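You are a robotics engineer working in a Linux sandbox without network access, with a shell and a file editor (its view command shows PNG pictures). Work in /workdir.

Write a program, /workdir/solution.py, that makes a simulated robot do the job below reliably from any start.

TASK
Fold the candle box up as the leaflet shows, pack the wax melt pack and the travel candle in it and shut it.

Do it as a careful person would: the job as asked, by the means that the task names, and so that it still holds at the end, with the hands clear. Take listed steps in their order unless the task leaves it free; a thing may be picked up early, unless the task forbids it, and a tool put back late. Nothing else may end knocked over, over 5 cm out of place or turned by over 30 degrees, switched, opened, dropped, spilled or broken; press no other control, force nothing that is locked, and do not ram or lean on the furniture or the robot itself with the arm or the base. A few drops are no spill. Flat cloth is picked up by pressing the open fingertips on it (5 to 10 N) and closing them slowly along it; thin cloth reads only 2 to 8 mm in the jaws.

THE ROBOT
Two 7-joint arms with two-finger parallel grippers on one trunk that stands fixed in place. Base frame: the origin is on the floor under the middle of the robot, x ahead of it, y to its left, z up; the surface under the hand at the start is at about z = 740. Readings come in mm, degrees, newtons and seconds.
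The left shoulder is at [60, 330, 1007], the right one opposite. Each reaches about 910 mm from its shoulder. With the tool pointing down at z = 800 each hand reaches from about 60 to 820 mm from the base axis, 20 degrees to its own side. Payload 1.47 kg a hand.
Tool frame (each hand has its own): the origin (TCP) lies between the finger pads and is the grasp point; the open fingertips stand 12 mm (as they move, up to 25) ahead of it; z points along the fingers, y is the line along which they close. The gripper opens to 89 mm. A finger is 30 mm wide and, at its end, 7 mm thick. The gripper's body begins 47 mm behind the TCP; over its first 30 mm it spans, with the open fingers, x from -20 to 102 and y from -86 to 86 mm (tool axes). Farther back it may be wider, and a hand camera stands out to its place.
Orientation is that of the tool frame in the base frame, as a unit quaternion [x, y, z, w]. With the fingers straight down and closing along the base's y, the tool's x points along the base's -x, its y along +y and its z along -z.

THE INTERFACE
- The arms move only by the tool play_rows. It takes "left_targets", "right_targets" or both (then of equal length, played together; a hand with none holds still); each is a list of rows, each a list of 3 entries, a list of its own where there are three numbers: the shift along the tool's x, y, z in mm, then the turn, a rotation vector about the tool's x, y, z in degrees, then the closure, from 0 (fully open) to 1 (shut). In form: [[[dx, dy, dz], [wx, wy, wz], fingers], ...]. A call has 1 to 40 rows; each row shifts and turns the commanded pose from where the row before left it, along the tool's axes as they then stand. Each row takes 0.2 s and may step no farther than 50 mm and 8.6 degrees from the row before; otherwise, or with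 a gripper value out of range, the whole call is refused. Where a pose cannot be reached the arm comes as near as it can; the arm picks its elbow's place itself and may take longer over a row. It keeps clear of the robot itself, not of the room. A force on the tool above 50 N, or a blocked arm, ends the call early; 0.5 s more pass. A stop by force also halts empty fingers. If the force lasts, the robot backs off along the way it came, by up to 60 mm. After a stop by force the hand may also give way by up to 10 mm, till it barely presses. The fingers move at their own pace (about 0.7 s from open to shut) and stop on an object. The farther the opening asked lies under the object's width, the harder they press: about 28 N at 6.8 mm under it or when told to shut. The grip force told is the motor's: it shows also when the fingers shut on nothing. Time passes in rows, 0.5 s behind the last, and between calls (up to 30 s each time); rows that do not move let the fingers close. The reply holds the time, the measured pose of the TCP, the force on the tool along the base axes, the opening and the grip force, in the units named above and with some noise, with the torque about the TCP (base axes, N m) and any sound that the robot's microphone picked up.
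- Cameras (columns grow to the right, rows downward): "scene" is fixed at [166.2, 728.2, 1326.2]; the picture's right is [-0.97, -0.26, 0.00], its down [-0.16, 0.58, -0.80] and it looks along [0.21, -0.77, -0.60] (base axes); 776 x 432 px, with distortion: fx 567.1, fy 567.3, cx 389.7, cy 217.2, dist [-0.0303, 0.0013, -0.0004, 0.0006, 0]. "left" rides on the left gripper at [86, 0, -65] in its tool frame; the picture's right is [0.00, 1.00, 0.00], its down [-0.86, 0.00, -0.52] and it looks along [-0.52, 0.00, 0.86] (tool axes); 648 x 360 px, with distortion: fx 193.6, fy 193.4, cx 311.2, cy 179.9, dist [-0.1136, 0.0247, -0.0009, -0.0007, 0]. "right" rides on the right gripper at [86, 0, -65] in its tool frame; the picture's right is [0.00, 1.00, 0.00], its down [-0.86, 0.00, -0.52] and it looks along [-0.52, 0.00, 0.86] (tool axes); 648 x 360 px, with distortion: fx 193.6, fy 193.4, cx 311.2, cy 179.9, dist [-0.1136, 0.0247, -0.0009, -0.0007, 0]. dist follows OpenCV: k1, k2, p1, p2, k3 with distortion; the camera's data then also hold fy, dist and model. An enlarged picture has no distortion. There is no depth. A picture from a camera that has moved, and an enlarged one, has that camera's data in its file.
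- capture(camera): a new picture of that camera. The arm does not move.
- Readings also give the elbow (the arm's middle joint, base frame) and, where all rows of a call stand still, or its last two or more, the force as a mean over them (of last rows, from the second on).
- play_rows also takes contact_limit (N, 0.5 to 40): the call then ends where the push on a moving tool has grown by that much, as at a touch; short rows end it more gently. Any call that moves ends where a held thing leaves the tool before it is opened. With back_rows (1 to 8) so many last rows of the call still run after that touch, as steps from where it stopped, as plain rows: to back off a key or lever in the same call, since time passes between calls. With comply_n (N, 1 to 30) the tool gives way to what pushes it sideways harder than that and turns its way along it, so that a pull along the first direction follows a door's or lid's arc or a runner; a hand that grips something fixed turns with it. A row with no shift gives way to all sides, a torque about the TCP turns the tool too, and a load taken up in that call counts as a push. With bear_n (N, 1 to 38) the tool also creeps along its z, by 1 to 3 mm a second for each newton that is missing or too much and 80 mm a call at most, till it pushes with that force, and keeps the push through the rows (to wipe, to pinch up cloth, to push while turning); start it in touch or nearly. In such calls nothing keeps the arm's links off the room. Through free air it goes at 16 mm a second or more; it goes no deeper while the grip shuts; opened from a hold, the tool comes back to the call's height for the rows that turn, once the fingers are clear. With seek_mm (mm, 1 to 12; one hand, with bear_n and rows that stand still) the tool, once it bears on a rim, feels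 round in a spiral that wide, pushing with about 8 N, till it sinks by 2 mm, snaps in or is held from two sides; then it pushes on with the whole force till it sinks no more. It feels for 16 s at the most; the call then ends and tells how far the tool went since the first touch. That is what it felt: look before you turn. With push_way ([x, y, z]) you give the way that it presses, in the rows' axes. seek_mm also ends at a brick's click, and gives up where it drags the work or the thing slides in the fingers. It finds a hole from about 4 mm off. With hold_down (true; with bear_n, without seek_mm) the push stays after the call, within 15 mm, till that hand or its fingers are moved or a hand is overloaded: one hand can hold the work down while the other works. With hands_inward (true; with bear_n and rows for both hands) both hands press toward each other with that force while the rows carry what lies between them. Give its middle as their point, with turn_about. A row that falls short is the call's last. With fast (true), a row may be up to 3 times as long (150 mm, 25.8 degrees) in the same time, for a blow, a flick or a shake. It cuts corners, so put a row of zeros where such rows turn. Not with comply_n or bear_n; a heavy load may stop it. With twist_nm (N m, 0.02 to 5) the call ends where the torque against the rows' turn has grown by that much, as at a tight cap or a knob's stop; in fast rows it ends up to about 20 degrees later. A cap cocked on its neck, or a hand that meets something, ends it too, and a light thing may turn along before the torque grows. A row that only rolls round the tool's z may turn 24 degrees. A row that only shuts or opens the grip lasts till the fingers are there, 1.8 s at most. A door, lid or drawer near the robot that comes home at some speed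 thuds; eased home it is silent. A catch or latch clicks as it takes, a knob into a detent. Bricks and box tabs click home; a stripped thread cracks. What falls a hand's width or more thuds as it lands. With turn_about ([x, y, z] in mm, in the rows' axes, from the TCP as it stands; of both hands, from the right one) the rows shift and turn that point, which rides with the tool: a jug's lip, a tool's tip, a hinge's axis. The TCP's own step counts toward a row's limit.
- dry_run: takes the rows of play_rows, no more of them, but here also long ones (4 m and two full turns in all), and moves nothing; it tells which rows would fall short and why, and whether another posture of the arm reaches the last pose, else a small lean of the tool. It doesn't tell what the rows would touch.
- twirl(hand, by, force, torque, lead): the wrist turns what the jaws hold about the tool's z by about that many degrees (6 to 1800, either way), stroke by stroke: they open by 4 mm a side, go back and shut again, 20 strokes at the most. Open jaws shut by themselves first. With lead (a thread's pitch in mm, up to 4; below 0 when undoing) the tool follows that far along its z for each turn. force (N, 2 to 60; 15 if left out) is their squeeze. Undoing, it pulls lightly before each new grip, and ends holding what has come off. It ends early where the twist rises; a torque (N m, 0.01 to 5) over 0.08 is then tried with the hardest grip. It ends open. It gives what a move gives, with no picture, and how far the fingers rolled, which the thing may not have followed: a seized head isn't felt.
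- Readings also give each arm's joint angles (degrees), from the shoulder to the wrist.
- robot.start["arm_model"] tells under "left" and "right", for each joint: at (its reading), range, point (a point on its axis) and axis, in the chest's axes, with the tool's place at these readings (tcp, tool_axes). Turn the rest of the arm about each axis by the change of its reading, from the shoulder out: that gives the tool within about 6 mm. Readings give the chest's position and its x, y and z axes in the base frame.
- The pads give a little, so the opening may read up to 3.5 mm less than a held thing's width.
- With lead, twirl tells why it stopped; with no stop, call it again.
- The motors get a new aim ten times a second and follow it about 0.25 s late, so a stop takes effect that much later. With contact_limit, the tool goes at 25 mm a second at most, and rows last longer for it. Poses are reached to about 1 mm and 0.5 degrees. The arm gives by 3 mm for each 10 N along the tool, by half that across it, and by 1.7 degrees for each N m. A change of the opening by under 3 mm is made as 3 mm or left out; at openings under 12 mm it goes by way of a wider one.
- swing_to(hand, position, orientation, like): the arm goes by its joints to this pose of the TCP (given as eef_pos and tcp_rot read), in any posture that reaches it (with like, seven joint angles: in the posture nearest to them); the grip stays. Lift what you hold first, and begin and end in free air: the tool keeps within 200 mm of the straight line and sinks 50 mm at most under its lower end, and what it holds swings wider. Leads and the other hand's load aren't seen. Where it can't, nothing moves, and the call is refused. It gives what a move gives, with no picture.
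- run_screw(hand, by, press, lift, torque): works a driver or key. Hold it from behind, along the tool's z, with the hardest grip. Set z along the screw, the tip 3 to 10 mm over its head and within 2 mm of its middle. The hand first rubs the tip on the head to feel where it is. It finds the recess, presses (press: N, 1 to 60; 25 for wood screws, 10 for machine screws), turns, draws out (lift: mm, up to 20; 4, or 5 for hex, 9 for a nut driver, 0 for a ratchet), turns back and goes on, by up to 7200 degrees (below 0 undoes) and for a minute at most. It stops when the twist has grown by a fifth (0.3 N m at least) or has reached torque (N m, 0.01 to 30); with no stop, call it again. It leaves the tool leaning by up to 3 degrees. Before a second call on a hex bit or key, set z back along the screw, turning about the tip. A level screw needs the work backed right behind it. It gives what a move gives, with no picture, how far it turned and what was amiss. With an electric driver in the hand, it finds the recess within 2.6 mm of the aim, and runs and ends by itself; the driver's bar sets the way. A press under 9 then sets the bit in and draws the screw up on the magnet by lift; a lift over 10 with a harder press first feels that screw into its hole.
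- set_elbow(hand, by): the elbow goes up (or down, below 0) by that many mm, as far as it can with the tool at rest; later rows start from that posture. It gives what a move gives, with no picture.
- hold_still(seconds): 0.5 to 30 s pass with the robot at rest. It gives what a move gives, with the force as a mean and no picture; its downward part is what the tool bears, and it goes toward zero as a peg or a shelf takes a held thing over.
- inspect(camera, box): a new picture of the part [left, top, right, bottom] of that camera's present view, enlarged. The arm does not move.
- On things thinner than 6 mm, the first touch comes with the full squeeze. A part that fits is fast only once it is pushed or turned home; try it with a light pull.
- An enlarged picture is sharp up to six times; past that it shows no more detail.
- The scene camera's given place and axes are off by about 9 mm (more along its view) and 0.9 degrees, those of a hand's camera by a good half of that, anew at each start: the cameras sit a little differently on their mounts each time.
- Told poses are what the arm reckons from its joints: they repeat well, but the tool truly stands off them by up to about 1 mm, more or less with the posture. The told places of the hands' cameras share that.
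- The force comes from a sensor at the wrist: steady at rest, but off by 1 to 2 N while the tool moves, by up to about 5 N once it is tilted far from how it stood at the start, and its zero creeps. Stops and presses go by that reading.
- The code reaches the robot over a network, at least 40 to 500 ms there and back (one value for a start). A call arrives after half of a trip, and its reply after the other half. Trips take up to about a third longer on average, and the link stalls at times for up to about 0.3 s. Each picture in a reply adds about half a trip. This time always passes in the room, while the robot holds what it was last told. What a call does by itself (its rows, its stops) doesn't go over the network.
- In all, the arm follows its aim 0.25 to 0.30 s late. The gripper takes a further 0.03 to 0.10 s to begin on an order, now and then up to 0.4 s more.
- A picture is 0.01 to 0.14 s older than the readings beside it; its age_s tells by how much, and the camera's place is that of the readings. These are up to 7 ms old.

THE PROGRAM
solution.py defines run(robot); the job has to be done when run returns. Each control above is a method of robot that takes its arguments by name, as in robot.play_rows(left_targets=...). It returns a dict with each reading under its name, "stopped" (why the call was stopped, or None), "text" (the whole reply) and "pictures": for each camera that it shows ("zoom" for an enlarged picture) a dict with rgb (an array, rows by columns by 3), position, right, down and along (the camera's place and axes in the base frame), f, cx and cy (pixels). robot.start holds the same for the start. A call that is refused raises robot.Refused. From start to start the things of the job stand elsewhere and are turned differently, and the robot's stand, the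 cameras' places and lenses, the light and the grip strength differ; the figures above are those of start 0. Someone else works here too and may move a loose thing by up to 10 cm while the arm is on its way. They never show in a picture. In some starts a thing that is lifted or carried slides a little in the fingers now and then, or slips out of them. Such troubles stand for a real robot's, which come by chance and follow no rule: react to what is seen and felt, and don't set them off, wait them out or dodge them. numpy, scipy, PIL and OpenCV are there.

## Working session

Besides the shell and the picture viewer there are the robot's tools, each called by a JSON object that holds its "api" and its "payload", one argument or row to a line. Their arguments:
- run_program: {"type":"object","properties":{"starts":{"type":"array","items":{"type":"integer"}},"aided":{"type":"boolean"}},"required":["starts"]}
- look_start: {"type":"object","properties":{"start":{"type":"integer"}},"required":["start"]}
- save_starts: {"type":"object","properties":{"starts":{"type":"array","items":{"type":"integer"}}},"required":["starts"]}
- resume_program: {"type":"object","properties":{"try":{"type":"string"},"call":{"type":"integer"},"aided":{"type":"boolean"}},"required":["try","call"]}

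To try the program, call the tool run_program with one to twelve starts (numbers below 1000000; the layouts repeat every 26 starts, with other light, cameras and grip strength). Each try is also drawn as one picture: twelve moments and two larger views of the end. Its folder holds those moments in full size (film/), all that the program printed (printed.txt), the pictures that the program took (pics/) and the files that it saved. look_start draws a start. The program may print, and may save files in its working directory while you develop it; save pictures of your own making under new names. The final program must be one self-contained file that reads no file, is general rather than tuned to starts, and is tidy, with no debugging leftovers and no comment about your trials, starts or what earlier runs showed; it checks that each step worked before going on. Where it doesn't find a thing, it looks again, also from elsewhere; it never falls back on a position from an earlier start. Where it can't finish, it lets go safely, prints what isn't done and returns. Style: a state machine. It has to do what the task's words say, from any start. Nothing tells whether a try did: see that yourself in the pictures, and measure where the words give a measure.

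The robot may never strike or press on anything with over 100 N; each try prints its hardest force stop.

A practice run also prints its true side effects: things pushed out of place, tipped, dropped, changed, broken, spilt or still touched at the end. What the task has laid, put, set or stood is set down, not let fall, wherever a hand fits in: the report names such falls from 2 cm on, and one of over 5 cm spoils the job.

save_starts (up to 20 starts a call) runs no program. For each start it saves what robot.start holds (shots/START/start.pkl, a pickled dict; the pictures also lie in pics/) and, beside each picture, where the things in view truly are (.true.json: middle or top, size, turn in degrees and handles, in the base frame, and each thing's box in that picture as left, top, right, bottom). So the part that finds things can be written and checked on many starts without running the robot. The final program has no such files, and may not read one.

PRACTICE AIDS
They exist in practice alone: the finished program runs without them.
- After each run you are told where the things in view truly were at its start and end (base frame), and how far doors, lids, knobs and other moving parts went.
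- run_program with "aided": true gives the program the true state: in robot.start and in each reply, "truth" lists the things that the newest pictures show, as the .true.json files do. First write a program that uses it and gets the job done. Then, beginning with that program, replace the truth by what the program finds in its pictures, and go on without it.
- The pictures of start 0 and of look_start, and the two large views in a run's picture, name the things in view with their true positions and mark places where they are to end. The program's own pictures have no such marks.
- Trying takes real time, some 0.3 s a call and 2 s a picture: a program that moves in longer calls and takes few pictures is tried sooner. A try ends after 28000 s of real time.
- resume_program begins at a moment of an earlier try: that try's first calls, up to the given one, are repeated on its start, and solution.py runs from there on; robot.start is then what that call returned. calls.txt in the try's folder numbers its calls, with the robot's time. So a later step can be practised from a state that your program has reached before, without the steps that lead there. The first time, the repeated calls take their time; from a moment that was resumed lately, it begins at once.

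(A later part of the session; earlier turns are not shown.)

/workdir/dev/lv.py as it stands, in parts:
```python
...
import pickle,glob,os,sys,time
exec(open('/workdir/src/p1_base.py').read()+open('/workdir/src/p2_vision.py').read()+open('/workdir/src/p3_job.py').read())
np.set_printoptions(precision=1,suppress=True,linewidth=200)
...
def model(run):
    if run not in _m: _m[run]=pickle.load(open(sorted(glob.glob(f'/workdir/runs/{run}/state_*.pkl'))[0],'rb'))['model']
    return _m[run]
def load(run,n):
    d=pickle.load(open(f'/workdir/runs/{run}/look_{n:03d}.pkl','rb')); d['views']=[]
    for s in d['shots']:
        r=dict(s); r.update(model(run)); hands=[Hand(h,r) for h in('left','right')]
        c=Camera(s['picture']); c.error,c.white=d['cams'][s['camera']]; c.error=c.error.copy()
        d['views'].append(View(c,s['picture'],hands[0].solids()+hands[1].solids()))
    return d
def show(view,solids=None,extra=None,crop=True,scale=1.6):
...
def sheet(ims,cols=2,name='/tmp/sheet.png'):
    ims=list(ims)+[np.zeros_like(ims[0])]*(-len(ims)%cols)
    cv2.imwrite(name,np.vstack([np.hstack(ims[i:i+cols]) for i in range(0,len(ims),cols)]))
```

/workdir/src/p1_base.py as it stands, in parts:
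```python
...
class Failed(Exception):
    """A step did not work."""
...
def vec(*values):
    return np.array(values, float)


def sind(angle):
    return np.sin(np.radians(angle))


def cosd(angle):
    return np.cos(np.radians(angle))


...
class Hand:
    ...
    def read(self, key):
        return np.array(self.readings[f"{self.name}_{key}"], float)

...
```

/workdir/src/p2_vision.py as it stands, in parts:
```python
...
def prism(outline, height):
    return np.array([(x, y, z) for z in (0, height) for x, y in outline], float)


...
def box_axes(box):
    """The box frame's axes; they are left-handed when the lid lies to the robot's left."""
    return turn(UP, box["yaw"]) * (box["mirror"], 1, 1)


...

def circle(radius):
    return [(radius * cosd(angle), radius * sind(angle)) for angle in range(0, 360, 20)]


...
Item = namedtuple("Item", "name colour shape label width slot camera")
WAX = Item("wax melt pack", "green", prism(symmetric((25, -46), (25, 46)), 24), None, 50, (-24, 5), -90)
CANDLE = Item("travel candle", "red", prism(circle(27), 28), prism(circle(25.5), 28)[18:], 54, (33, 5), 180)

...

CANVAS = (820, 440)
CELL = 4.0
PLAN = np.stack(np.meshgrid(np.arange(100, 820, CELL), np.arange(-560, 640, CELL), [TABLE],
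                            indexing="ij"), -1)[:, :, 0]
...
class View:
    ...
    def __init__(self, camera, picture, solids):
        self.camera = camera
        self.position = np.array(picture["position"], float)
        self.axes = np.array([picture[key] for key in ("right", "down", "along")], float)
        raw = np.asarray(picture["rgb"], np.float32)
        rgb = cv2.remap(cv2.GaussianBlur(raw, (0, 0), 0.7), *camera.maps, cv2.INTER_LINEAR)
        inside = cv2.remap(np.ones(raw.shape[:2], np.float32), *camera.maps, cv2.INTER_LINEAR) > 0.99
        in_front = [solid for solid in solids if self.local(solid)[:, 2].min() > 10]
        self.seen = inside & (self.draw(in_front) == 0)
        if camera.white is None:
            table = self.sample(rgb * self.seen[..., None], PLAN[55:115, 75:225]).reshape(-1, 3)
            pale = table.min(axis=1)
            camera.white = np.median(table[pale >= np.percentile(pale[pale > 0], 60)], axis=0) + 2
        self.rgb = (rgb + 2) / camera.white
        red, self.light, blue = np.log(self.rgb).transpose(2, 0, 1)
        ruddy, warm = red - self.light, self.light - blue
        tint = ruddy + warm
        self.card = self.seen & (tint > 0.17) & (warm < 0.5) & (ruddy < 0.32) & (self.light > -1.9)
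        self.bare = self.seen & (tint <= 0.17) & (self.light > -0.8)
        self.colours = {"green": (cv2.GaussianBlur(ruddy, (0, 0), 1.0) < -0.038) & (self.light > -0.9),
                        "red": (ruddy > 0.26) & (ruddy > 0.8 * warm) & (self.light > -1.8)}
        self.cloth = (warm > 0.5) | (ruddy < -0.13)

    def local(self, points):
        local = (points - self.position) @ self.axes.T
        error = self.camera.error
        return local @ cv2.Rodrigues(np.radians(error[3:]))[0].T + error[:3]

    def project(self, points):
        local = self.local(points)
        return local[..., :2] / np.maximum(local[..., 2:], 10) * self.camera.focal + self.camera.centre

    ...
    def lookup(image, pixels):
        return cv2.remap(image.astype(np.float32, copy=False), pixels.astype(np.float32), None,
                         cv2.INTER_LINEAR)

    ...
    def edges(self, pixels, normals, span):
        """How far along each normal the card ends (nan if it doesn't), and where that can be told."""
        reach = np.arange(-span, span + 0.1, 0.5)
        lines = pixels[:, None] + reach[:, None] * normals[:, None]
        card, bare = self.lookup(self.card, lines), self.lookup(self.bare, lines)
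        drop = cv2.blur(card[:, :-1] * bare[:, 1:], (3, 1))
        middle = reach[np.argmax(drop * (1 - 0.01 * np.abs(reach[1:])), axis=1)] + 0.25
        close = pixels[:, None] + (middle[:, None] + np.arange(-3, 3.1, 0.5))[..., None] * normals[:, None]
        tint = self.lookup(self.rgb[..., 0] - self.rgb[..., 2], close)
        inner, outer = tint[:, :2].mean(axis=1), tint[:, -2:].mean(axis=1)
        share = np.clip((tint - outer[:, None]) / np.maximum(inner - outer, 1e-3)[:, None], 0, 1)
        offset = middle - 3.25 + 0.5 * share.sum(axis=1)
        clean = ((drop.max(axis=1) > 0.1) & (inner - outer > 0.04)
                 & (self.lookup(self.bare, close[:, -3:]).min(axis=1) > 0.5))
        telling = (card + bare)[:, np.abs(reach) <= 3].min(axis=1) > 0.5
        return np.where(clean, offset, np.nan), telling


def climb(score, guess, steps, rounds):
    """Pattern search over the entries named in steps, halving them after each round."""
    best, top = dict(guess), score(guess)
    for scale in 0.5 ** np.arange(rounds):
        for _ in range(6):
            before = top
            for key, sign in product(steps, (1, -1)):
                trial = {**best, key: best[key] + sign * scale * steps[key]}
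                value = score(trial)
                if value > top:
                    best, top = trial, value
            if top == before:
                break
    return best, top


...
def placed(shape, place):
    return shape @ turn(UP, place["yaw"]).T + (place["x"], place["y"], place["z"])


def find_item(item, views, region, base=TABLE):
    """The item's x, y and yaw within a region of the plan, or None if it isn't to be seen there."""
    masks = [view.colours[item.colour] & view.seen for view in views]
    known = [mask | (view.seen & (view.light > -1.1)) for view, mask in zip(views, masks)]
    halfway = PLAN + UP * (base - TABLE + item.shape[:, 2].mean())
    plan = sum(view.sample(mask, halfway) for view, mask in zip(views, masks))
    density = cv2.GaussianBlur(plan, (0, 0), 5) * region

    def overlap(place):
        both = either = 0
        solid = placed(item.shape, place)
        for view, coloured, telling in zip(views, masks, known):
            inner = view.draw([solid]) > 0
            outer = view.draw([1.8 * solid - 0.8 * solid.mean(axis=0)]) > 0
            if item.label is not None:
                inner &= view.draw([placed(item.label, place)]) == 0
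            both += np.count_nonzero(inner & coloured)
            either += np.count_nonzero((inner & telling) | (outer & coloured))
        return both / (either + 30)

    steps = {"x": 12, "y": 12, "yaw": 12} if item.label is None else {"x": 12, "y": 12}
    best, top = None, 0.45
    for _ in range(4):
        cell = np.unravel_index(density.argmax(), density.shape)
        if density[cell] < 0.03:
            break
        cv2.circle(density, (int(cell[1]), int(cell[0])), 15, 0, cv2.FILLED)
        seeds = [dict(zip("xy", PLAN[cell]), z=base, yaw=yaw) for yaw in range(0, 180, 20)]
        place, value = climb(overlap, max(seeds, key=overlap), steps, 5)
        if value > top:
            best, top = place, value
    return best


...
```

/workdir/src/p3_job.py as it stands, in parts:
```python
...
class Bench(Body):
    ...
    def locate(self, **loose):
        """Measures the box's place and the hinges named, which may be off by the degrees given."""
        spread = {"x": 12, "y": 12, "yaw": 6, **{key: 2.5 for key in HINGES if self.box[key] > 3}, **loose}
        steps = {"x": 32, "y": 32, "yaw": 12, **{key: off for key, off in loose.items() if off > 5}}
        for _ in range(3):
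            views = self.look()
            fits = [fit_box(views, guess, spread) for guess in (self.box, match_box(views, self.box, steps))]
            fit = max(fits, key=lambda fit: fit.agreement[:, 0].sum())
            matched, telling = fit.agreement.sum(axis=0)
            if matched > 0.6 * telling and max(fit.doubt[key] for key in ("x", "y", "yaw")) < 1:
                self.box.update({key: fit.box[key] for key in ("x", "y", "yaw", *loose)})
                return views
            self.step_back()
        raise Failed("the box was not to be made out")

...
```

View /tmp/sheet.png

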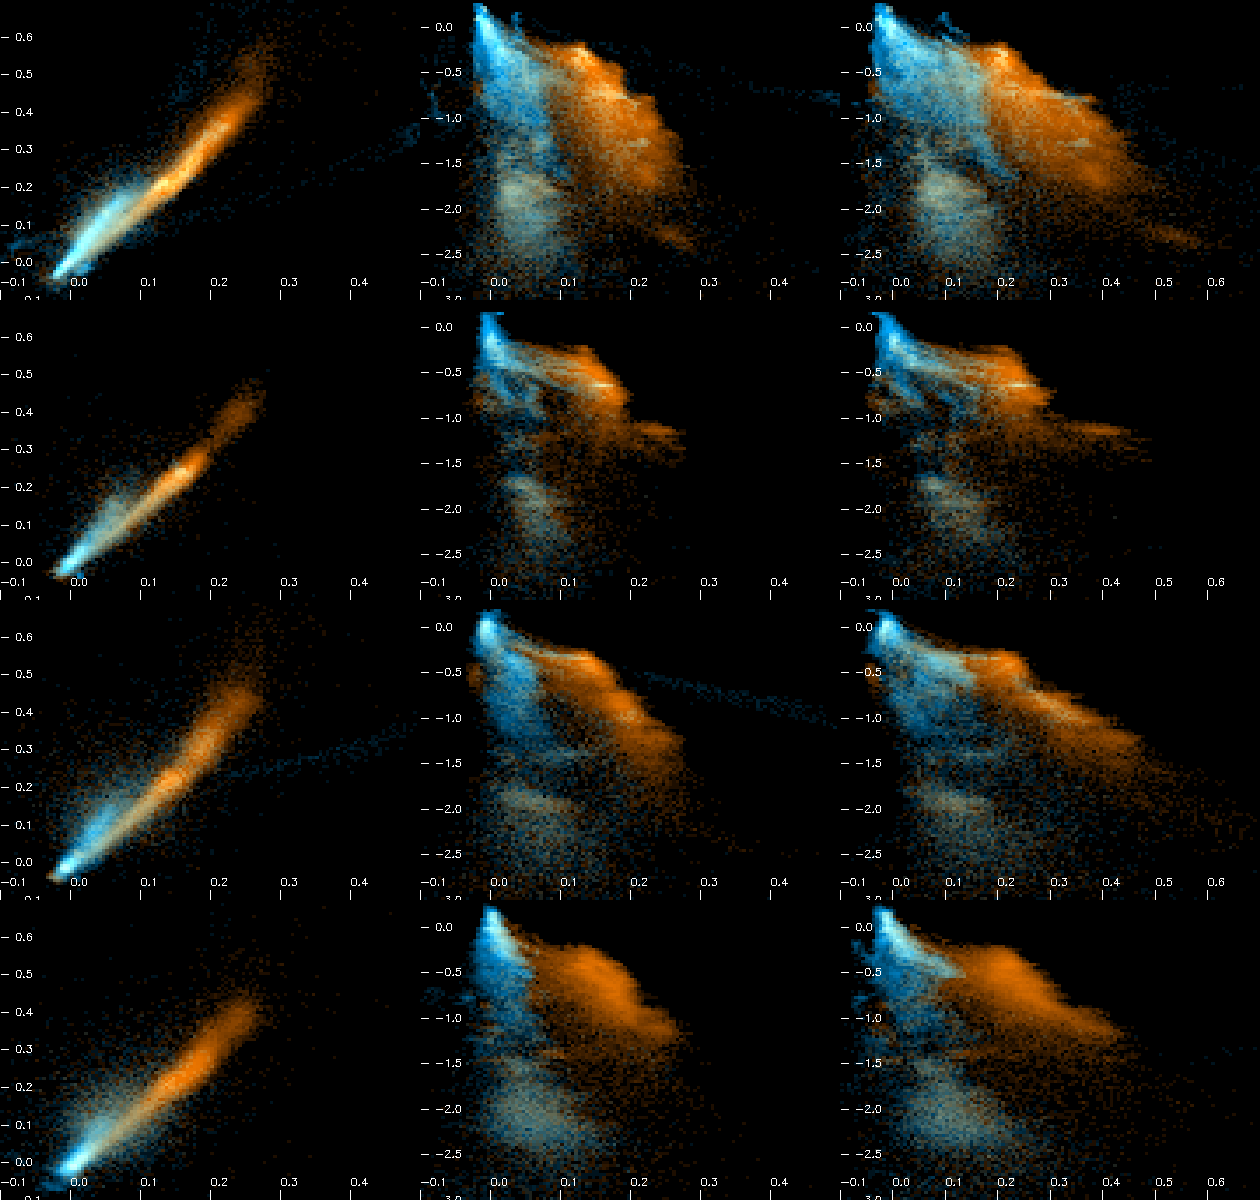

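```bash
cd /workdir; python - <<'E'
p='src/p2_vision.py'; s=open(p).read()
s=s.replace('''        tint = ruddy + warm
        self.card = self.seen & (tint > 0.17) & (warm < 0.5) & (ruddy < 0.32) & (self.light > -1.9)
        self.bare = self.seen & (tint <= 0.17) & (self.light > -0.8)
''','''        brown = ruddy > 0.07 - 0.028 * self.light
        self.card = self.seen & brown & (warm < 0.55) & (ruddy < 0.32) & (self.light > -1.9)
        self.bare = self.seen & ~brown & (self.light > -1.3)
''')
s=s.replace("tint = self.lookup(self.rgb[..., 0] - self.rgb[..., 2], close)","tint = self.lookup(self.rgb[..., 0] - self.rgb[..., 1], close)")
s=s.replace("(inner - outer > 0.04)","(inner - outer > 0.012)")
open(p,'w').write(s)
E
cat > dev/ev.py <<'E'
"evaluate locate on saved looks: ev.py run..."
import sys; sys.path.insert(0,'/workdir/dev')
from lv import *
from multiprocessing import Pool
class B(Bench):
    def __init__(s,d): s.box=dict(d['box']); s.d=d
    def look(s): return s.d['views']
    def step_back(s): raise Failed('')
def one(a):
    run,n=a; d=load(run,n)
    if d['loose'] is None or d['true'] is None: return
    b=B(d); t=d['true']; t0=time.time()
    try: b.locate(**d['loose']); ok='ok '
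    except Failed: ok='BAD'
    f=b.last; e=box_axes(t).T@(f.box['x']-t['x'],f.box['y']-t['y'],0); e[2]=(f.box['yaw']-t['yaw']+180)%360-180
    return run,n,d['state'],ok,e,f.agreement,[f.doubt[k] for k in('x','y','yaw')],{k:(round(f.box[k]),round(t[k])) for k in d['loose']},time.time()-t0
if __name__=='__main__':
    q='-q' in sys.argv
    jobs=[(os.path.basename(os.path.dirname(f)),int(f[-7:-4])) for r in sys.argv[1:] if r!='-q' for f in sorted(glob.glob(f'/workdir/runs/{r}*/look_*.pkl'))]
    R=[r for r in Pool(2).map(one,jobs) if r]; E={}
    for run,n,st,ok,e,a,db,lo,t in R:
        E.setdefault(st,[]).append(np.r_[e,a[:,0].sum()/max(1,a[:,1].sum())])
        if not q or ok=='BAD' or np.abs(e).max()>2 or any(abs(u-v)>4 for u,v in lo.values()): print(run[:3],run[9:],n,st,ok,e,'%.2f'%(a[:,0].sum()/max(1,a[:,1].sum())),a.ravel(),np.array(db).round(2).tolist(),lo or '','%.1fs'%t)
    for st,v in E.items(): v=np.array(v); print('%-18s'%st,len(v),'mean',v[:,:3].mean(0),'sd',v[:,:3].std(0),'agree %.2f min %.2f'%(v[:,3].mean(),v[:,3].min()))
E
sed -i 's/            matched, telling = fit.agreement.sum(axis=0)/            self.last = fit\n&/' src/p3_job.py; OMP_NUM_THREADS=1 python dev/ev.py 053
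```

```text
053 16 3 crease_near_side ok  [ 0.1  1.6 -0.2] 0.86 [189 220 187 218] [0.14, 0.2, 0.07] {'near': (1, 0)} 0.2s
053 16 4 crease_near_side ok  [ 0.3  1.2 -0.4] 0.75 [ 51  93 161 188] [0.12, 0.21, 0.07]  0.1s
053 16 5 crease_near_side ok  [ 0.3  0.8 -0.4] 0.79 [ 69  73 133 183] [0.14, 0.34, 0.1] {'rise': (9, 8)} 0.2s
053 16 6 fold_near_side ok  [ 0.6  1.  -0.5] 0.89 [192 205 183 217] [0.12, 0.16, 0.07] {'near': (12, 11)} 0.2s
053 16 7 fold_near_side ok  [ 0.3  2.  -0.2] 0.78 [165 187 134 196] [0.12, 0.13, 0.07]  0.1s
053 16 8 fold_near_side ok  [ 0.7  1.  -0.3] 0.90 [210 215 188 227] [0.11, 0.19, 0.06] {'near': (75, 74)} 0.2s
053 16 9 crease_far_side ok  [ 0.3  0.9 -0.4] 0.89 [216 231 181 215] [0.18, 0.18, 0.07]  0.1s
053 20 3 crease_near_side ok  [1.1 0.2 0.4] 0.89 [189 216 194 213] [0.14, 0.18, 0.07] {'near': (1, 0)} 0.1s
053 20 4 crease_near_side ok  [ 1.2 -0.2  0.5] 0.80 [159 186  65  93] [0.11, 0.22, 0.07]  0.1s
053 20 5 crease_near_side ok  [ 1.  -0.3  0.3] 0.73 [121 177  56  64] [0.13, 0.31, 0.1] {'rise': (9, 8)} 0.2s
053 20 6 fold_near_side ok  [0.8 0.4 0.3] 0.90 [175 199 185 202] [0.12, 0.18, 0.07] {'near': (12, 11)} 0.2s
053 20 7 fold_near_side ok  [0.5 0.7 0.4] 0.81 [124 176 166 182] [0.1, 0.14, 0.08]  0.1s
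053 20 8 fold_near_side ok  [1.1 0.4 0.3] 0.84 [182 207 160 198] [0.13, 0.19, 0.07] {'near': (73, 72)} 0.2s
053 20 9 crease_far_side ok  [1.  0.9 0.4] 0.88 [170 204 205 221] [0.18, 0.2, 0.07]  0.1s
053 20 10 crease_far_side ok  [ 0.8 -0.4  0.5] 0.88 [160 179 108 125] [0.21, 0.26, 0.1]  0.1s
053 7 3 crease_near_side ok  [1.1 0.1 0.2] 0.87 [193 211 163 197] [0.15, 0.22, 0.08] {'near': (-3, 0)} 0.2s
053 7 4 crease_near_side ok  [-0.  -0.4 -0. ] 0.72 [ 55 106 155 184] [0.16, 0.18, 0.08]  0.1s
053 7 5 crease_near_side ok  [ 0.3 -0.7 -0.1] 0.76 [ 57  80 132 169] [0.19, 0.23, 0.1] {'rise': (8, 8)} 0.1s
053 7 6 fold_near_side ok  [ 0.3 -0.1 -0. ] 0.82 [169 207 155 186] [0.16, 0.29, 0.09] {'near': (12, 11)} 0.2s
053 7 7 fold_near_side ok  [ 0.5  1.8 -0.2] 0.74 [173 190  69 135] [0.11, 0.22, 0.09]  0.1s
053 7 8 fold_near_side ok  [ 0.9  0.6 -0.2] 0.79 [187 216 129 182] [0.13, 0.29, 0.09] {'near': (78, 72)} 0.2s
053 7 9 crease_far_side ok  [0.9 1.6 0.2] 0.84 [212 238 137 176] [0.2, 0.24, 0.08]  0.1s
053 7 10 crease_far_side ok  [-0.3 -0.5 -0.2] 0.90 [133 137 165 193] [0.17, 0.22, 0.08]  0.1s
053 7 11 fold_far_side ok  [0.2 0.3 0.1] 0.88 [189 207 161 191] [0.17, 0.23, 0.07] {'far': (13, 14)} 0.2s
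053 8 3 crease_near_side ok  [ 0.6 -0.6  0.3] 0.90 [193 212 196 219] [0.13, 0.19, 0.07] {'near': (-1, 0)} 0.2s
053 8 4 crease_near_side ok  [ 0.1 -0.6  0.1] 0.85 [100 117 165 194] [0.13, 0.19, 0.08]  0.1s
053 8 5 crease_near_side ok  [-0.  -0.9  0.1] 0.77 [ 74  91 137 182] [0.15, 0.33, 0.1] {'rise': (9, 9)} 0.2s
053 8 6 fold_near_side ok  [-0.1 -0.4 -0.2] 0.90 [187 204 185 211] [0.13, 0.19, 0.08] {'near': (12, 12)} 0.2s
053 8 7 fold_near_side ok  [ 0.1 -0.2  0. ] 0.82 [168 189 124 166] [0.09, 0.18, 0.08]  0.1s
053 8 8 fold_near_side ok  [ 0.6 -0.3  0. ] 0.92 [198 207 190 213] [0.11, 0.17, 0.07] {'near': (76, 74)} 0.1s
053 8 9 crease_far_side ok  [0.7 0.1 0.2] 0.94 [215 227 190 206] [0.17, 0.18, 0.07]  0.1s
053 8 10 crease_far_side ok  [-0.  -0.6 -0.3] 0.87 [115 135 154 175] [0.16, 0.26, 0.07]  0.1s
053 8 11 fold_far_side ok  [ 0.8 -0.7  0.2] 0.86 [179 206 153 178] [0.15, 0.24, 0.08] {'far': (15, 14)} 0.2s
053 8 12 fold_far_side ok  [ 1.3 -0.4  0.3] 0.74 [ 86 136 137 165] [0.17, 0.26, 0.1]  0.1s
053 8 13 fold_far_side ok  [ 0.1 -0.3  0.1] 0.83 [166 196 116 144] [0.19, 0.28, 0.08] {'far': (79, 77)} 0.2s
053 8 14 fold_front_ears ok  [-0.2 -0.5  0.2] 0.85 [174 183 160 209] [0.22, 0.22, 0.07]  0.1s
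053 8 15 fold_front_ears ok  [ 0.8 -0.3  0. ] 0.70 [175 189  57 143] [0.22, 0.22, 0.07]  0.1s
053 8 16 fold_back_ears ok  [0.3 0.5 0.3] 0.85 [154 165 180 226] [0.22, 0.23, 0.07]  0.1s
053 8 17 fold_back_ears ok  [-0.1 -1.4  0.4] 0.83 [ 87  92 182 232] [0.16, 0.3, 0.06]  0.1s
053 8 18 fold_front_wall ok  [-0.1  0.8  0.1] 0.85 [201 221 144 186] [0.26, 0.34, 0.13]  0.2s
053 8 19 fold_front_wall ok  [ 0.   1.  -0.1] 0.85 [175 187  58  87] [0.2, 0.26, 0.1]  0.1s
053 8 20 fold_front_wall ok  [ 0.3 -1.  -0.3] 0.75 [ 73 117 158 193] [0.21, 0.31, 0.13]  0.2s
053 8 21 crease_lid ok  [-0.8  0.8  0. ] 0.92 [302 333 175 183] [0.19, 0.25, 0.09]  0.2s
053 8 22 crease_lid ok  [-1.1  1.3  0.5] 0.95 [216 230 321 338] [0.2, 0.24, 0.11] {'back': (45, 46), 'lid': (2, 0)} 0.2s
053 8 23 pack_wax ok  [-1.   1.4  0.4] 0.93 [236 259 257 272] [0.18, 0.27, 0.14]  0.2s
053 8 25 pack_candle ok  [ 0.3  1.7 -0.3] 0.90 [164 176  92 107] [0.42, 0.52, 0.17]  0.2s
053 8 29 tuck_wings ok  [-0.1  0.8 -0.4] 0.84 [246 288  68  87] [0.39, 0.19, 0.15] {'back': (46, 45), 'lid': (1, 0)} 0.2s
053 8 30 tuck_wings ok  [-0.9  0.5 -0.2] 0.78 [158 209  56  66] [0.3, 0.17, 0.14]  0.2s
053 8 31 tuck_flap BAD [-0.1 -0.2  0. ] 0.45 [112 130  25 173] [0.52, 0.32, 0.33] {'lid': (-13, 38)} 0.4s
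053 8 32 press_lid BAD [-0.2 19.2  0.1] 0.24 [ 86 154   5 224] [0.42, 1.75, 0.43] {'lid': (84, 31)} 0.4s
053 8 33 press_lid BAD [ 0.2 -1.3  0.2] 0.48 [152 193   3 130] [0.6, 0.23, 0.24] {'lid': (91, 31)} 0.2s
crease_near_side   12 mean [0.5 0.  0.1] sd [0.5 0.8 0.3] agree 0.81 min 0.72
fold_near_side     12 mean [ 0.5  0.6 -0. ] sd [0.3 0.7 0.3] agree 0.84 min 0.74
crease_far_side    7 mean [0.5 0.3 0.1] sd [0.5 0.8 0.3] agree 0.89 min 0.84
fold_far_side      4 mean [ 0.6 -0.3  0.2] sd [0.5 0.4 0.1] agree 0.83 min 0.74
fold_front_ears    2 mean [ 0.3 -0.4  0.1] sd [0.5 0.1 0.1] agree 0.78 min 0.70
fold_back_ears     2 mean [ 0.1 -0.4  0.3] sd [0.2 1.  0. ] agree 0.84 min 0.83
fold_front_wall    3 mean [ 0.1  0.3 -0.1] sd [0.2 0.9 0.1] agree 0.81 min 0.75
crease_lid         2 mean [-0.9  1.1  0.3] sd [0.1 0.3 0.2] agree 0.93 min 0.92
pack_wax           1 mean [-1.   1.4  0.4] sd [0. 0. 0.] agree 0.93 min 0.93
pack_candle        1 mean [ 0.3  1.7 -0.3] sd [0. 0. 0.] agree 0.90 min 0.90
tuck_wings         2 mean [-0.5  0.7 -0.3] sd [0.4 0.2 0.1] agree 0.81 min 0.78
tuck_flap          1 mean [-0.1 -0.2  0. ] sd [0. 0. 0.] agree 0.45 min 0.45
press_lid          2 mean [-0.   9.   0.2] sd [ 0.2 10.2  0.1] agree 0.36 min 0.24
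```

```bash
cd /workdir; cat > /tmp/a.py <<'E'
import sys; sys.path.insert(0,'/workdir/dev')
from lv import *
ims=[]
for n in (24,26,27):
    d=load('053_start8',n); t=d['truth']['travel candle' if n>24 else 'wax melt pack']; it=CANDLE if n>24 else WAX
    pl=dict(x=t['centre'][0],y=t['centre'][1],z=740,yaw=t['yaw'])
    v=d['views'][0]; im=show(v,None,[placed(it.shape,pl)],scale=1); ims.append(im); m=im.copy(); m[v.colours[it.colour]]=(0,255,0); ims.append(m)
    print(find_item(it,d['views'],np.ones(PLAN.shape[:2])),pl)
sheet(ims)
E
python /tmp/a.py
```

```text
{'x': np.float64(611.0), 'y': np.float64(-215.5), 'z': 740.0, 'yaw': np.float64(137.75)} {'x': 610.0, 'y': -216.0, 'z': 740, 'yaw': 137.0}
None {'x': 617.0, 'y': 73.0, 'z': 740, 'yaw': -82.0}
None {'x': 617.0, 'y': 73.0, 'z': 740, 'yaw': -82.0}
```

View /tmp/sheet.png

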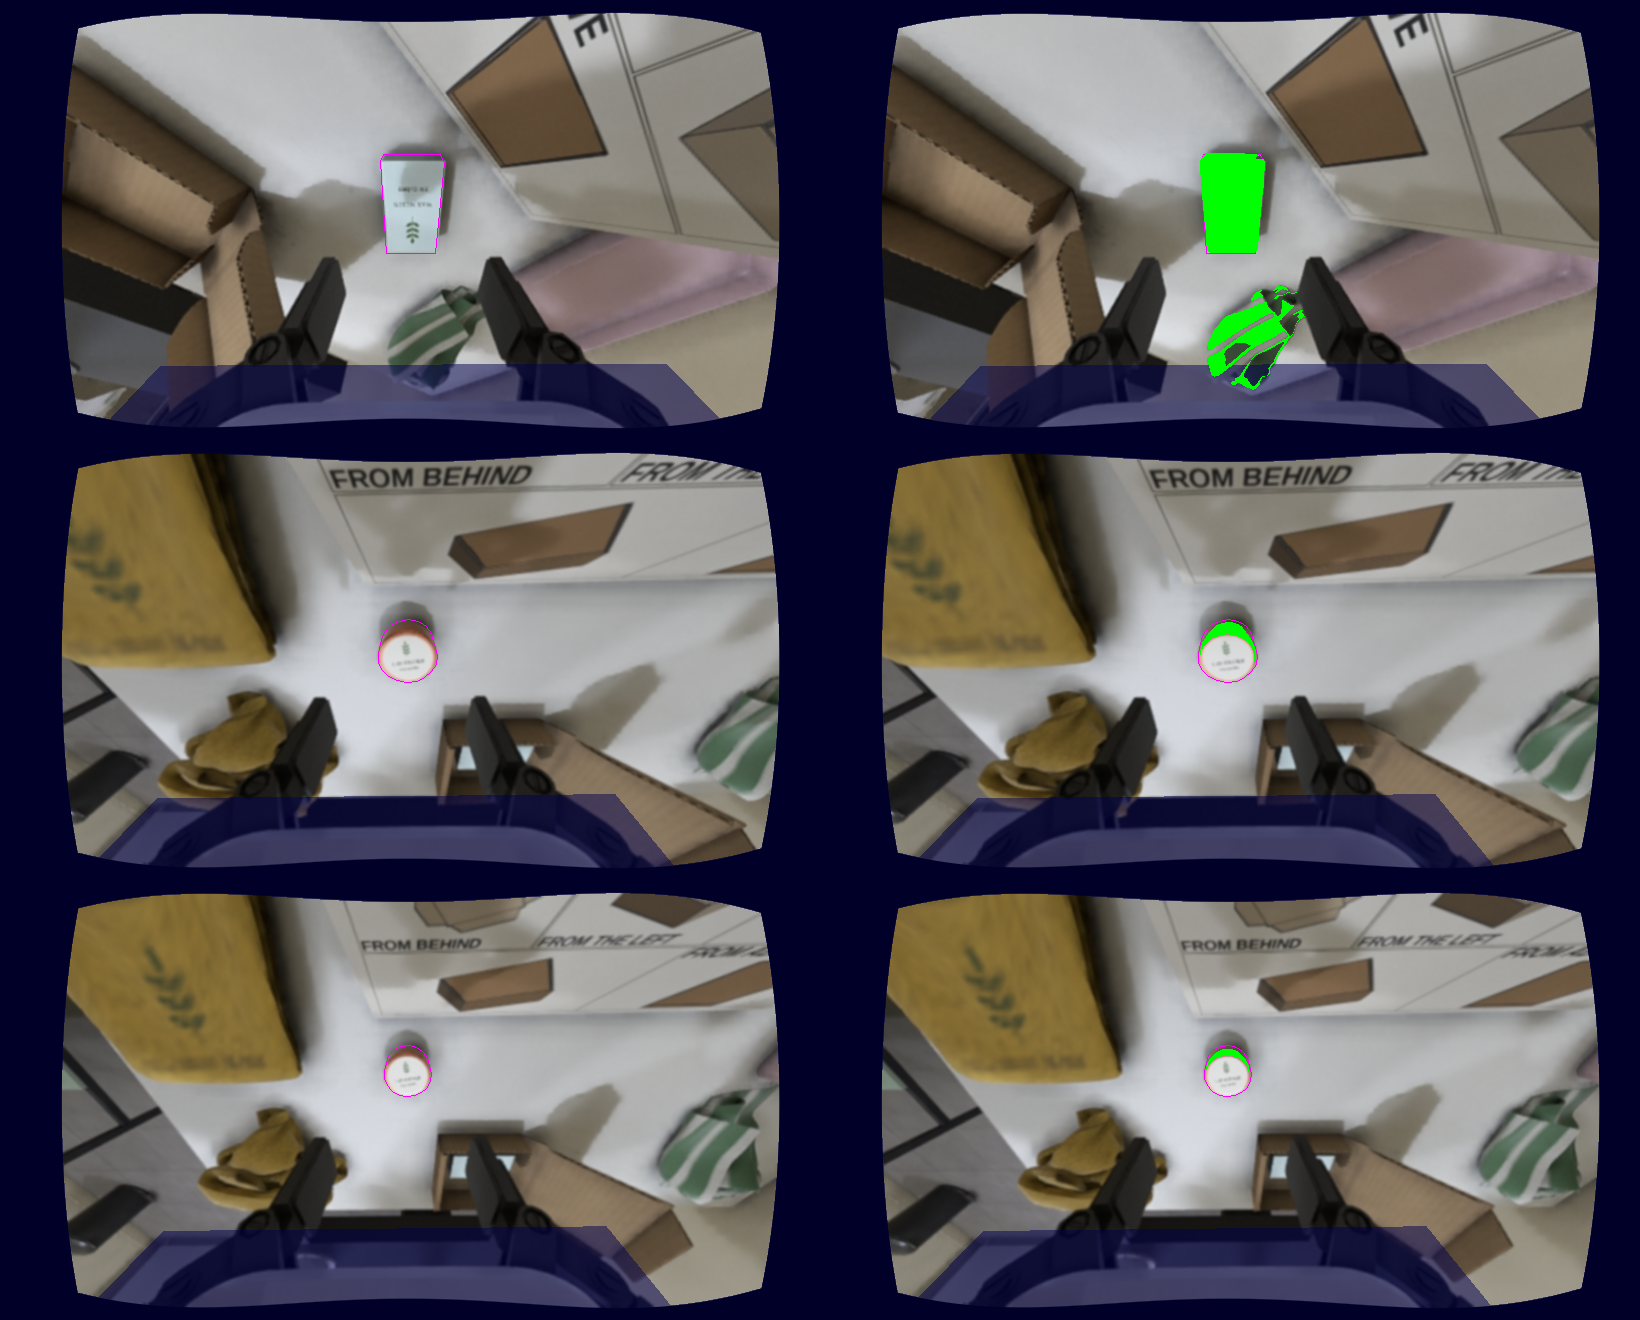

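```bash
cd /workdir; cat > /tmp/a.py <<'E'
import sys; sys.path.insert(0,'/workdir/dev')
from lv import *
ims=[]
for run,n,i in (('053_start8',26,0),('053_start8',30,0),('053_start8',1,0),('053_start8',2,0),('053_start7',2,0),('053_start16',2,0),('053_start20',2,0),('053_start20',2,1)):
    d=load(run,n); 
    if n<3:
        d3=load(run,3)
        for v,w in zip(d['views'],d3['views']): v.camera.error=w.camera.error
    t=d['truth']['travel candle']; it=CANDLE
    pl=dict(x=t['centre'][0],y=t['centre'][1],z=t['centre'][2]-14,yaw=t['yaw'])
    v=d['views'][i]; k=6; im=show(v,None,None,scale=k)
    for r,z in((27,0),(27,28),(24,28)):
        for p in v.project(placed(np.array([(x,y,z) for x,y in circle(r)]),pl)): cv2.circle(im,tuple(((p+.5)*k).astype(int)),2,(255,0,0) if z else (0,200,0),-1)
    c=(v.project(np.array(t['centre']))*k).astype(int); im=np.pad(im,((200,200),(200,200),(0,0))); ims.append(im[c[1]:c[1]+400,c[0]:c[0]+400])
print(t)
sheet(ims,4)
E
python /tmp/a.py
```

```text
{'name': 'travel candle', 'centre': [589.0, 127.0, 754.0], 'size': [54.0, 54.0, 28.0], 'yaw': -82.0, 'tilt': 0, 'foot_top_z': [740.0, 768.0]}
```

View /tmp/sheet.png

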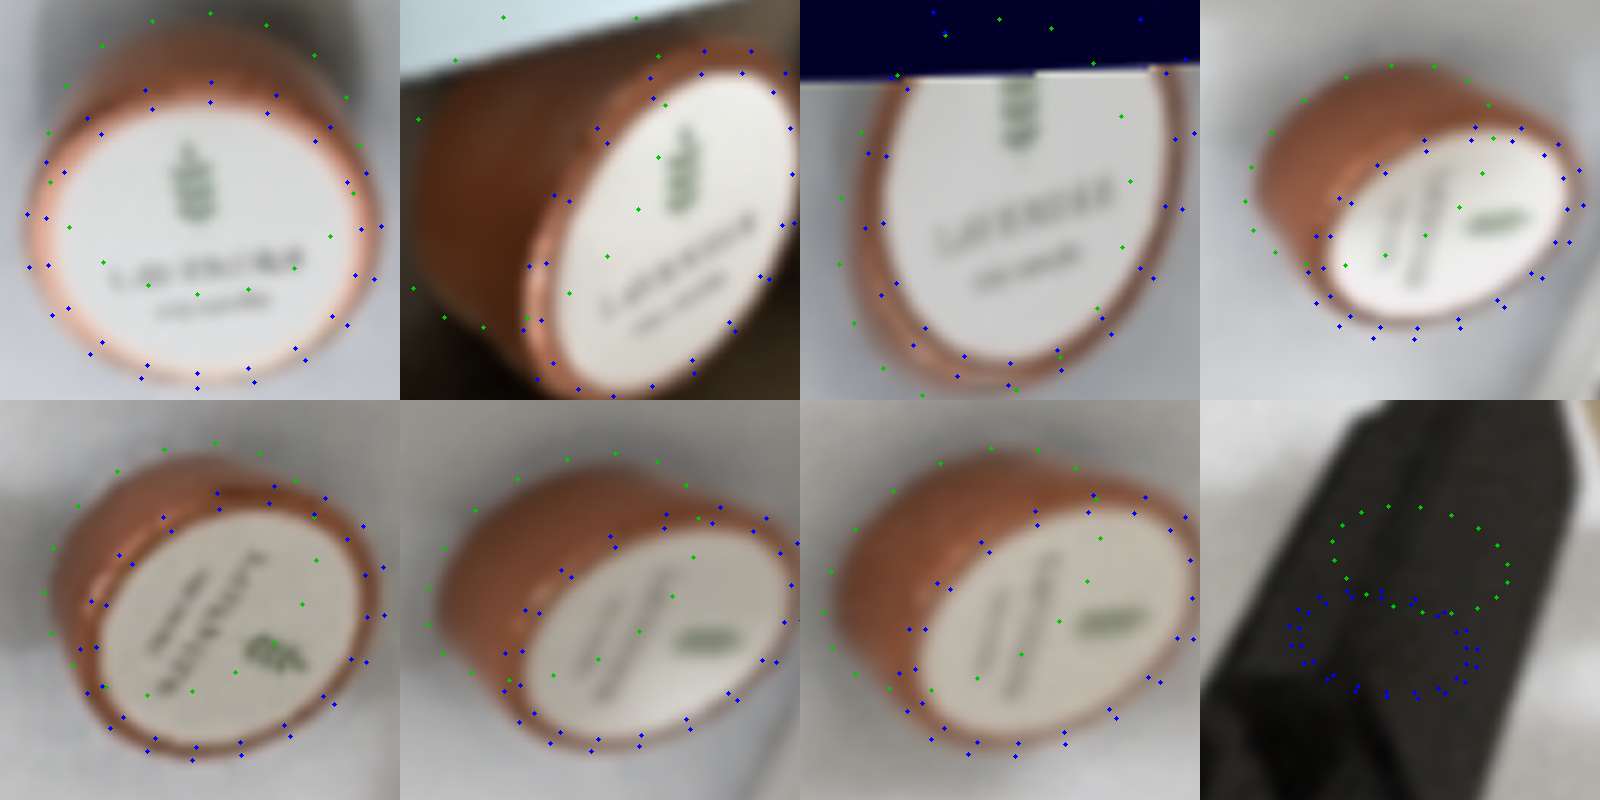

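```bash
cd /workdir; python - <<'E'
p='src/p2_vision.py'; s=open(p).read()
s=s.replace('''def circle(radius):
    return [(radius * cosd(angle), radius * sind(angle)) for angle in range(0, 360, 20)]
''','''def rings(*sizes):
    """Level circles, each given by its radius and height."""
    return np.array([(radius * cosd(angle), radius * sind(angle), height)
                     for radius, height in sizes for angle in range(0, 360, 20)])
''')
s=s.replace('''CANDLE = Item("travel candle", "red", prism(circle(27), 28), prism(circle(25.5), 28)[18:], 54, (33, 5), 180)''',
'''CANDLE = Item("travel candle", "red", rings((25, 0), (27, 23), (25.5, 28)), rings((23, 28)), 54, (33, 5), 180)''')
s=s.replace('''"red": (ruddy > 0.26) & (ruddy > 0.8 * warm) & (self.light > -1.8)}''','''"red": (ruddy > 0.13) & (ruddy > 0.85 * warm + 0.02) & (self.light > -1.8)}''')
s=s.replace("            best, top = place, value\n    return best","            best, top = place, value\n    find_item.top = top\n    return best")
open(p,'w').write(s)
E
cat > /tmp/a.py <<'E'
import sys,json; sys.path.insert(0,'/workdir/dev')
from lv import *
def rep(tag,views,T,region,base=740):
    out=[]
    for it in (WAX,CANDLE):
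        t=T[it.name]; p=find_item(it,views,region,base)
        out.append('None' if not p else '%s %.2f'%(vec(p['x']-t['centre'][0],p['y']-t['centre'][1],(p['yaw']-t['yaw']+90)%180-90 if it is WAX else 0),find_item.top))
    print(tag,*out,sep='  ')
for run in ('053_start8','053_start16','053_start20','053_start7'):
    reg=pickle.load(open(sorted(glob.glob(f'/workdir/runs/{run}/state_*.pkl'))[1],'rb'))['region']
    d3=load(run,3); V=[]
    for n in (1,2):
        d=load(run,n)
        for v,w in zip(d['views'],d3['views']): v.camera.error=w.camera.error
        V+=d['views']
    rep(run,V,d3['truth'],reg)
    for n in (3,6,9): d=load(run,n); rep('  %d'%n,d['views'],d3['truth'],reg)
    if run=='053_start8':
        for n in (22,23,24,25,26,27,28): d=load(run,n); rep('  %d'%n,d['views'],d3['truth'],reg)
        for n in (29,30): d=load(run,n); rep('  in box %d'%n,d['views'],d['truth'],reg,743)
E
python /tmp/a.py
```

```text
053_start8  [0.  1.8 0.8] 0.96  [-0.2  0.8  0. ] 0.82
  3  [-4.   1.  -8.5] 0.64  [-0.8  2.8  0. ] 0.95
  6  [-104.  -184.5  -49. ] 0.70  [1.  2.2 0. ] 0.88
  9  [-1.2  1.5  0.5] 0.97  [-0.5  2.5  0. ] 0.88
  22  [-0.2  1.5  1. ] 0.97  None
  23  [0.5 0.  0. ] 0.96  None
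  24  [1.  0.5 0.8] 0.98  None
  25  [-149.   172.2   41.5] 0.85  None
  26  [-139.  -176.8   83. ] 0.60  [ 0.2 -0.2  0. ] 0.79
  27  [-119.5 -169.    81.5] 0.49  None
  28  [ -89.  -156.8  -42. ] 0.52  None
  in box 29  [0.2 0.8 0. ] 0.93  [-0.5 -1.5  0. ] 0.69
  in box 30  [  0.5 -10.8   0. ] 0.91  [-0.5 -1.8  0. ] 0.75
053_start16  [-1.2 -0.8  0. ] 0.79  [ 0.  -0.8  0. ] 0.84
  3  [-121.8 -174.    76. ] 0.50  [0.5 0.  0. ] 0.94
  6  [-135. -166.   78.] 0.67  [ 0.5 -0.5  0. ] 0.89
  9  [-2.8 -1.8 -1. ] 0.94  [ 1.  -0.8  0. ] 0.90
053_start20  [ 0.8  1.5 -1.5] 0.80  [-0.2  0.5  0. ] 0.82
  3  [ 43.5  -7.  -30. ] 0.58  [-0.5  1.   0. ] 0.83
  6  [0.8 0.8 0.2] 0.97  [0.2 1.2 0. ] 0.89
  9  [ 0.2  0.2 -1.5] 0.83  [-0.5  0.2  0. ] 0.80
053_start7  [-0.2  1.   0.8] 0.80  [ 0.5 -0.5  0. ] 0.80
  3  [-2.5 -1.5  2.8] 0.93  [-1.2 -0.8  0. ] 0.86
  6  [-4.   1.  -7.5] 0.89  [-0.8  0.   0. ] 0.85
  9  [23.5 15.  87.2] 0.74  [-0.5 -0.8  0. ] 0.85
```

```bash
cd /workdir; python - <<'E'
p='src/p2_vision.py'; s=open(p).read()
a=s.index('        self.colours = {"green"'); b=s.index('    def local(self')
s=s[:a]+'''        self.cloth = (warm > 0.5) | (ruddy < -0.13)
        ruddy, warm = cv2.GaussianBlur(ruddy, (0, 0), 0.8), cv2.GaussianBlur(warm, (0, 0), 0.8)
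        self.colours = {"mint": (ruddy < -0.038) & (warm < 0.07) & (self.light > -0.9),
                        "copper": (ruddy > 0.07) & (ruddy > 0.85 * warm + 0.015) & (self.light > -1.8)}

'''+s[b:]
s=s.replace('"wax melt pack", "green"','"wax melt pack", "mint"').replace('"travel candle", "red"','"travel candle", "copper"')
open(p,'w').write(s)
E
python /tmp/a.py; cat /tmp/t1.py | head -40
```

```text
053_start8  [0.  1.8 0.8] 0.92  [-0.2  0.8  0. ] 0.77
  3  None  [-1.5  2.2  0. ] 0.89
  6  None  [1.  2.5 0. ] 0.83
  9  [-1.   1.5  0. ] 0.83  [-1.   2.2  0. ] 0.83
  22  [-0.2  1.5  1. ] 0.90  None
  23  [ 1.   0.2 -0.2] 0.96  None
  24  [0.5 0.2 0.8] 0.96  None
  25  [-154.8  172.2   34. ] 0.86  None
  26  [-166.8  188.8  -35.5] 0.72  [0.2 0.5 0. ] 0.69
  27  [-196.8  185.   -32.5] 0.75  None
  28  [-183.  188.  -34.] 0.69  None
  in box 29  [ 0.2 -0.5  0. ] 0.92  [-1.5 -1.5  0. ] 0.63
  in box 30  [  0.5 -11.2   0. ] 0.91  [-1. -2.  0.] 0.74
053_start16  None  [ 0.  -0.8  0. ] 0.73
  3  None  [ 0.5 -0.8  0. ] 0.91
  6  [ 5.2  2.  11. ] 0.67  [ 0.8 -0.5  0. ] 0.81
  9  [-2.2 -2.  -1.5] 0.88  [1.8 0.  0. ] 0.83
053_start20  [0.  1.2 0.5] 0.55  [-0.5  1.2  0. ] 0.70
  3  [34.  16.  69.2] 0.61  [-0.5  1.2  0. ] 0.75
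  6  [0.8 0.5 0.8] 0.97  [0.2 1.2 0. ] 0.79
  9  [-0.5  1.  -3. ] 0.85  [0.2 1.  0. ] 0.68
053_start7  [-0.2  1.8  0.2] 0.75  [-0.2 -0.5  0. ] 0.69
  3  [-2.  -0.5  1.5] 0.94  [-1.5 -0.8  0. ] 0.80
  6  [-4.   1.  -7.5] 0.89  [-0.5  0.8  0. ] 0.79
  9  [23.5 15.  87.2] 0.74  [-0.5 -0.8  0. ] 0.79
import pickle,json,glob,time
exec(open('/workdir/src/p1_base.py').read()+open('/workdir/src/p2_vision.py').read())
np.set_printoptions(precision=1,suppress=True,linewidth=200)
tp=pickle.load(open('/workdir/dev/trueposes.pkl','rb'))
for s in range(26):
    d=pickle.load(open(f'/workdir/shots/{s}/start.pkl','rb')); T={}
    for f in glob.glob(f'/workdir/shots/{s}/pics/*.true.json'):
        j=json.load(open(f))
        for t in (j if isinstance(j,list) else j.get('things',j.get('truth',[]))): T[t['name']]=t
    t0=time.time()
    hands=[Hand(n,d) for n in('left','right')]; sol=sum((h.solids() for h in hands),[])
    cams=[Camera(d['pictures'][n]) for n in('left','right')]
    V=[View(c,d['pictures'][n],sol) for c,n in zip(cams,('left','right'))]
    q,x,y,yaw=find_blank(V); t1=time.time()
    box=dict.fromkeys(HINGES+['rise'],0.); box.update(x=x,y=y,yaw=yaw,mirror=1)
    f=fit_box(V,box,dict(x=15,y=15,yaw=5),cams,(12,9,6,4,3,3)); t2=time.time()
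    c,ty=tp[s]; b=f.box; e,r,l=work_area(V,b); ry=T['yellow t-shirt']['centre'][1]-350 if 'yellow t-shirt' in T else 0
    reg=(PLAN[...,0]>e)&(PLAN[...,0]<e+390)&(PLAN[...,1]>r-50)&(PLAN[...,1]<l+80); out=[]
    for it in(WAX,CANDLE):
        p=find_item(it,V,reg); t=T[it.name]
        out.append(p and vec(p['x']-t['centre'][0],p['y']-t['centre'][1],((p['yaw']-t['yaw']+90)%180-90)*(it is WAX)))
    print(s,'%.2f'%q,vec(b['x']-c[0],b['y']-c[1],(b['yaw']-ty+180)%360-180),(f.agreement[:,0]/f.agreement[:,1]*100).astype(int),e,r-ry,l-ry,*out,'%.1f %.1f %.1f'%(t1-t0,t2-t1,time.time()-t2))
```

```bash
cd /workdir; python - <<'E'
p='src/p2_vision.py'; s=open(p).read()
a=s.index('        ruddy, warm = cv2.GaussianBlur(ruddy'); b=s.index('    def local(self')
s=s[:a]+'''        green = cv2.GaussianBlur(ruddy, (0, 0), 1.0)
        off_cloth = cv2.blur(np.float32(green < -0.11), (11, 11)) < 0.25
        self.colours = {"mint": (green < -0.038) & off_cloth & (self.light > -0.9),
                        "copper": (ruddy > 0.11) & (ruddy > 0.85 * warm + 0.02) & (self.light > -1.8)}

'''+s[b:]
s=s.replace("density = cv2.GaussianBlur(plan, (0, 0), 5) * region","density = (cv2.GaussianBlur(plan, (0, 0), 5) - cv2.GaussianBlur(plan, (0, 0), 12)) * region")
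s=s.replace("    for _ in range(4):\n        cell = np.unravel_index(density.argmax()","    for _ in range(6):\n        cell = np.unravel_index(density.argmax()").replace("if density[cell] < 0.03:","if density[cell] < 0.02:")
s=s.replace("        if value > top:\n            best, top = place, value","        if DEBUG: print('    ',item.name,PLAN[cell],vec(place['x'],place['y']),round(value,2))\n        if value > top:\n            best, top = place, value")
s=s.replace("CANVAS = (820, 440)","DEBUG = False\nCANVAS = (820, 440)")
open(p,'w').write(s)
E
python /tmp/a.py; cat > /tmp/b.py <<'E'
import sys; sys.path.insert(0,'/workdir/dev')
import lv
from lv import *
lv.DEBUG=True
reg=pickle.load(open(sorted(glob.glob(f'/workdir/runs/053_start8/state_*.pkl'))[1],'rb'))['region']
for n in (25,27,28): d=load('053_start8',n); print(find_item(CANDLE,d['views'],reg))
E
python /tmp/b.py
```

```text
053_start8  [0.  1.8 0.8] 0.92  [-0.2  0.8  0. ] 0.82
  3  [-4.   1.  -8.5] 0.64  [-0.8  2.8  0. ] 0.93
  6  None  [1.  2.5 0. ] 0.87
  9  [-1.   2.   0.5] 0.94  [-0.5  2.5  0. ] 0.89
  22  [-0.5  1.5  2.5] 0.84  None
  23  [1.  0.8 0. ] 0.89  [-0.2  1.8  0. ] 0.86
  24  [1.  0.5 0.8] 0.92  None
  25  [-154.2  172.8   31. ] 0.77  [-0.8  0.8  0. ] 0.68
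  26  [-166.8  188.8  -35.5] 0.72  [ 0.2 -0.2  0. ] 0.77
  27  [-197.5  183.5  -31.8] 0.75  [-0.5 -0.2  0. ] 0.73
  28  [-159.  192.  -34.] 0.62  [-0.5  0.5  0. ] 0.69
  in box 29  [0.2 0.8 0. ] 0.87  [-0.5 -1.5  0. ] 0.68
  in box 30  [  0.5 -11.2   0. ] 0.85  [-0.5 -2.   0. ] 0.76
053_start16  [-1.2 -0.5  0.8] 0.77  [ 0.  -0.8  0. ] 0.83
  3  [-3.2 -3.2  4.5] 0.46  [0.5 0.  0. ] 0.93
  6  None  [ 0.5 -0.5  0. ] 0.89
  9  [-2.8 -1.8 -0.8] 0.90  [ 1.8 -0.8  0. ] 0.90
053_start20  [0.8 2.  0.8] 0.85  [-0.2  0.5  0. ] 0.80
  3  [29.  7. -4.] 0.58  [-0.5  1.   0. ] 0.81
  6  [1.  0.5 1. ] 0.97  [0.2 1.2 0. ] 0.87
  9  [ 0.2 -0.5  0. ] 0.85  [-0.5  0.2  0. ] 0.78
053_start7  [-0.2  1.2  0.8] 0.76  [0.5 0.  0. ] 0.77
  3  [-2.5 -1.5  2.8] 0.93  [-1.2 -0.8  0. ] 0.85
  6  [-4.   1.  -7.5] 0.89  [-0.8  0.8  0. ] 0.84
  9  [24.  15.  88.8] 0.74  [-0.5 -0.8  0. ] 0.84
     travel candle [ 644. -400.  740.] [ 635. -403.] 0.25
     travel candle [ 696. -368.  740.] [ 693.8 -404. ] 0.31
     travel candle [ 696. -432.  740.] [ 694.5 -402. ] 0.3
     travel candle [632.  76. 740.] [616.2  73.8] 0.68
{'x': np.float64(616.25), 'y': np.float64(73.75), 'z': 740.0, 'yaw': 0}
     travel candle [ 632. -392.  740.] [ 632.8 -402.5] 0.32
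     travel candle [ 692. -400.  740.] [ 707. -400.] 0.19
     travel candle [636.  72. 740.] [616.5  72.8] 0.73
{'x': np.float64(616.5), 'y': np.float64(72.75), 'z': 740.0, 'yaw': 0}
     travel candle [ 640. -396.  740.] [ 634.  -406.5] 0.36
     travel candle [ 696. -372.  740.] [ 687. -402.] 0.36
     travel candle [636.  72. 740.] [616.5  73.5] 0.69
{'x': np.float64(616.5), 'y': np.float64(73.5), 'z': 740.0, 'yaw': 0}
```

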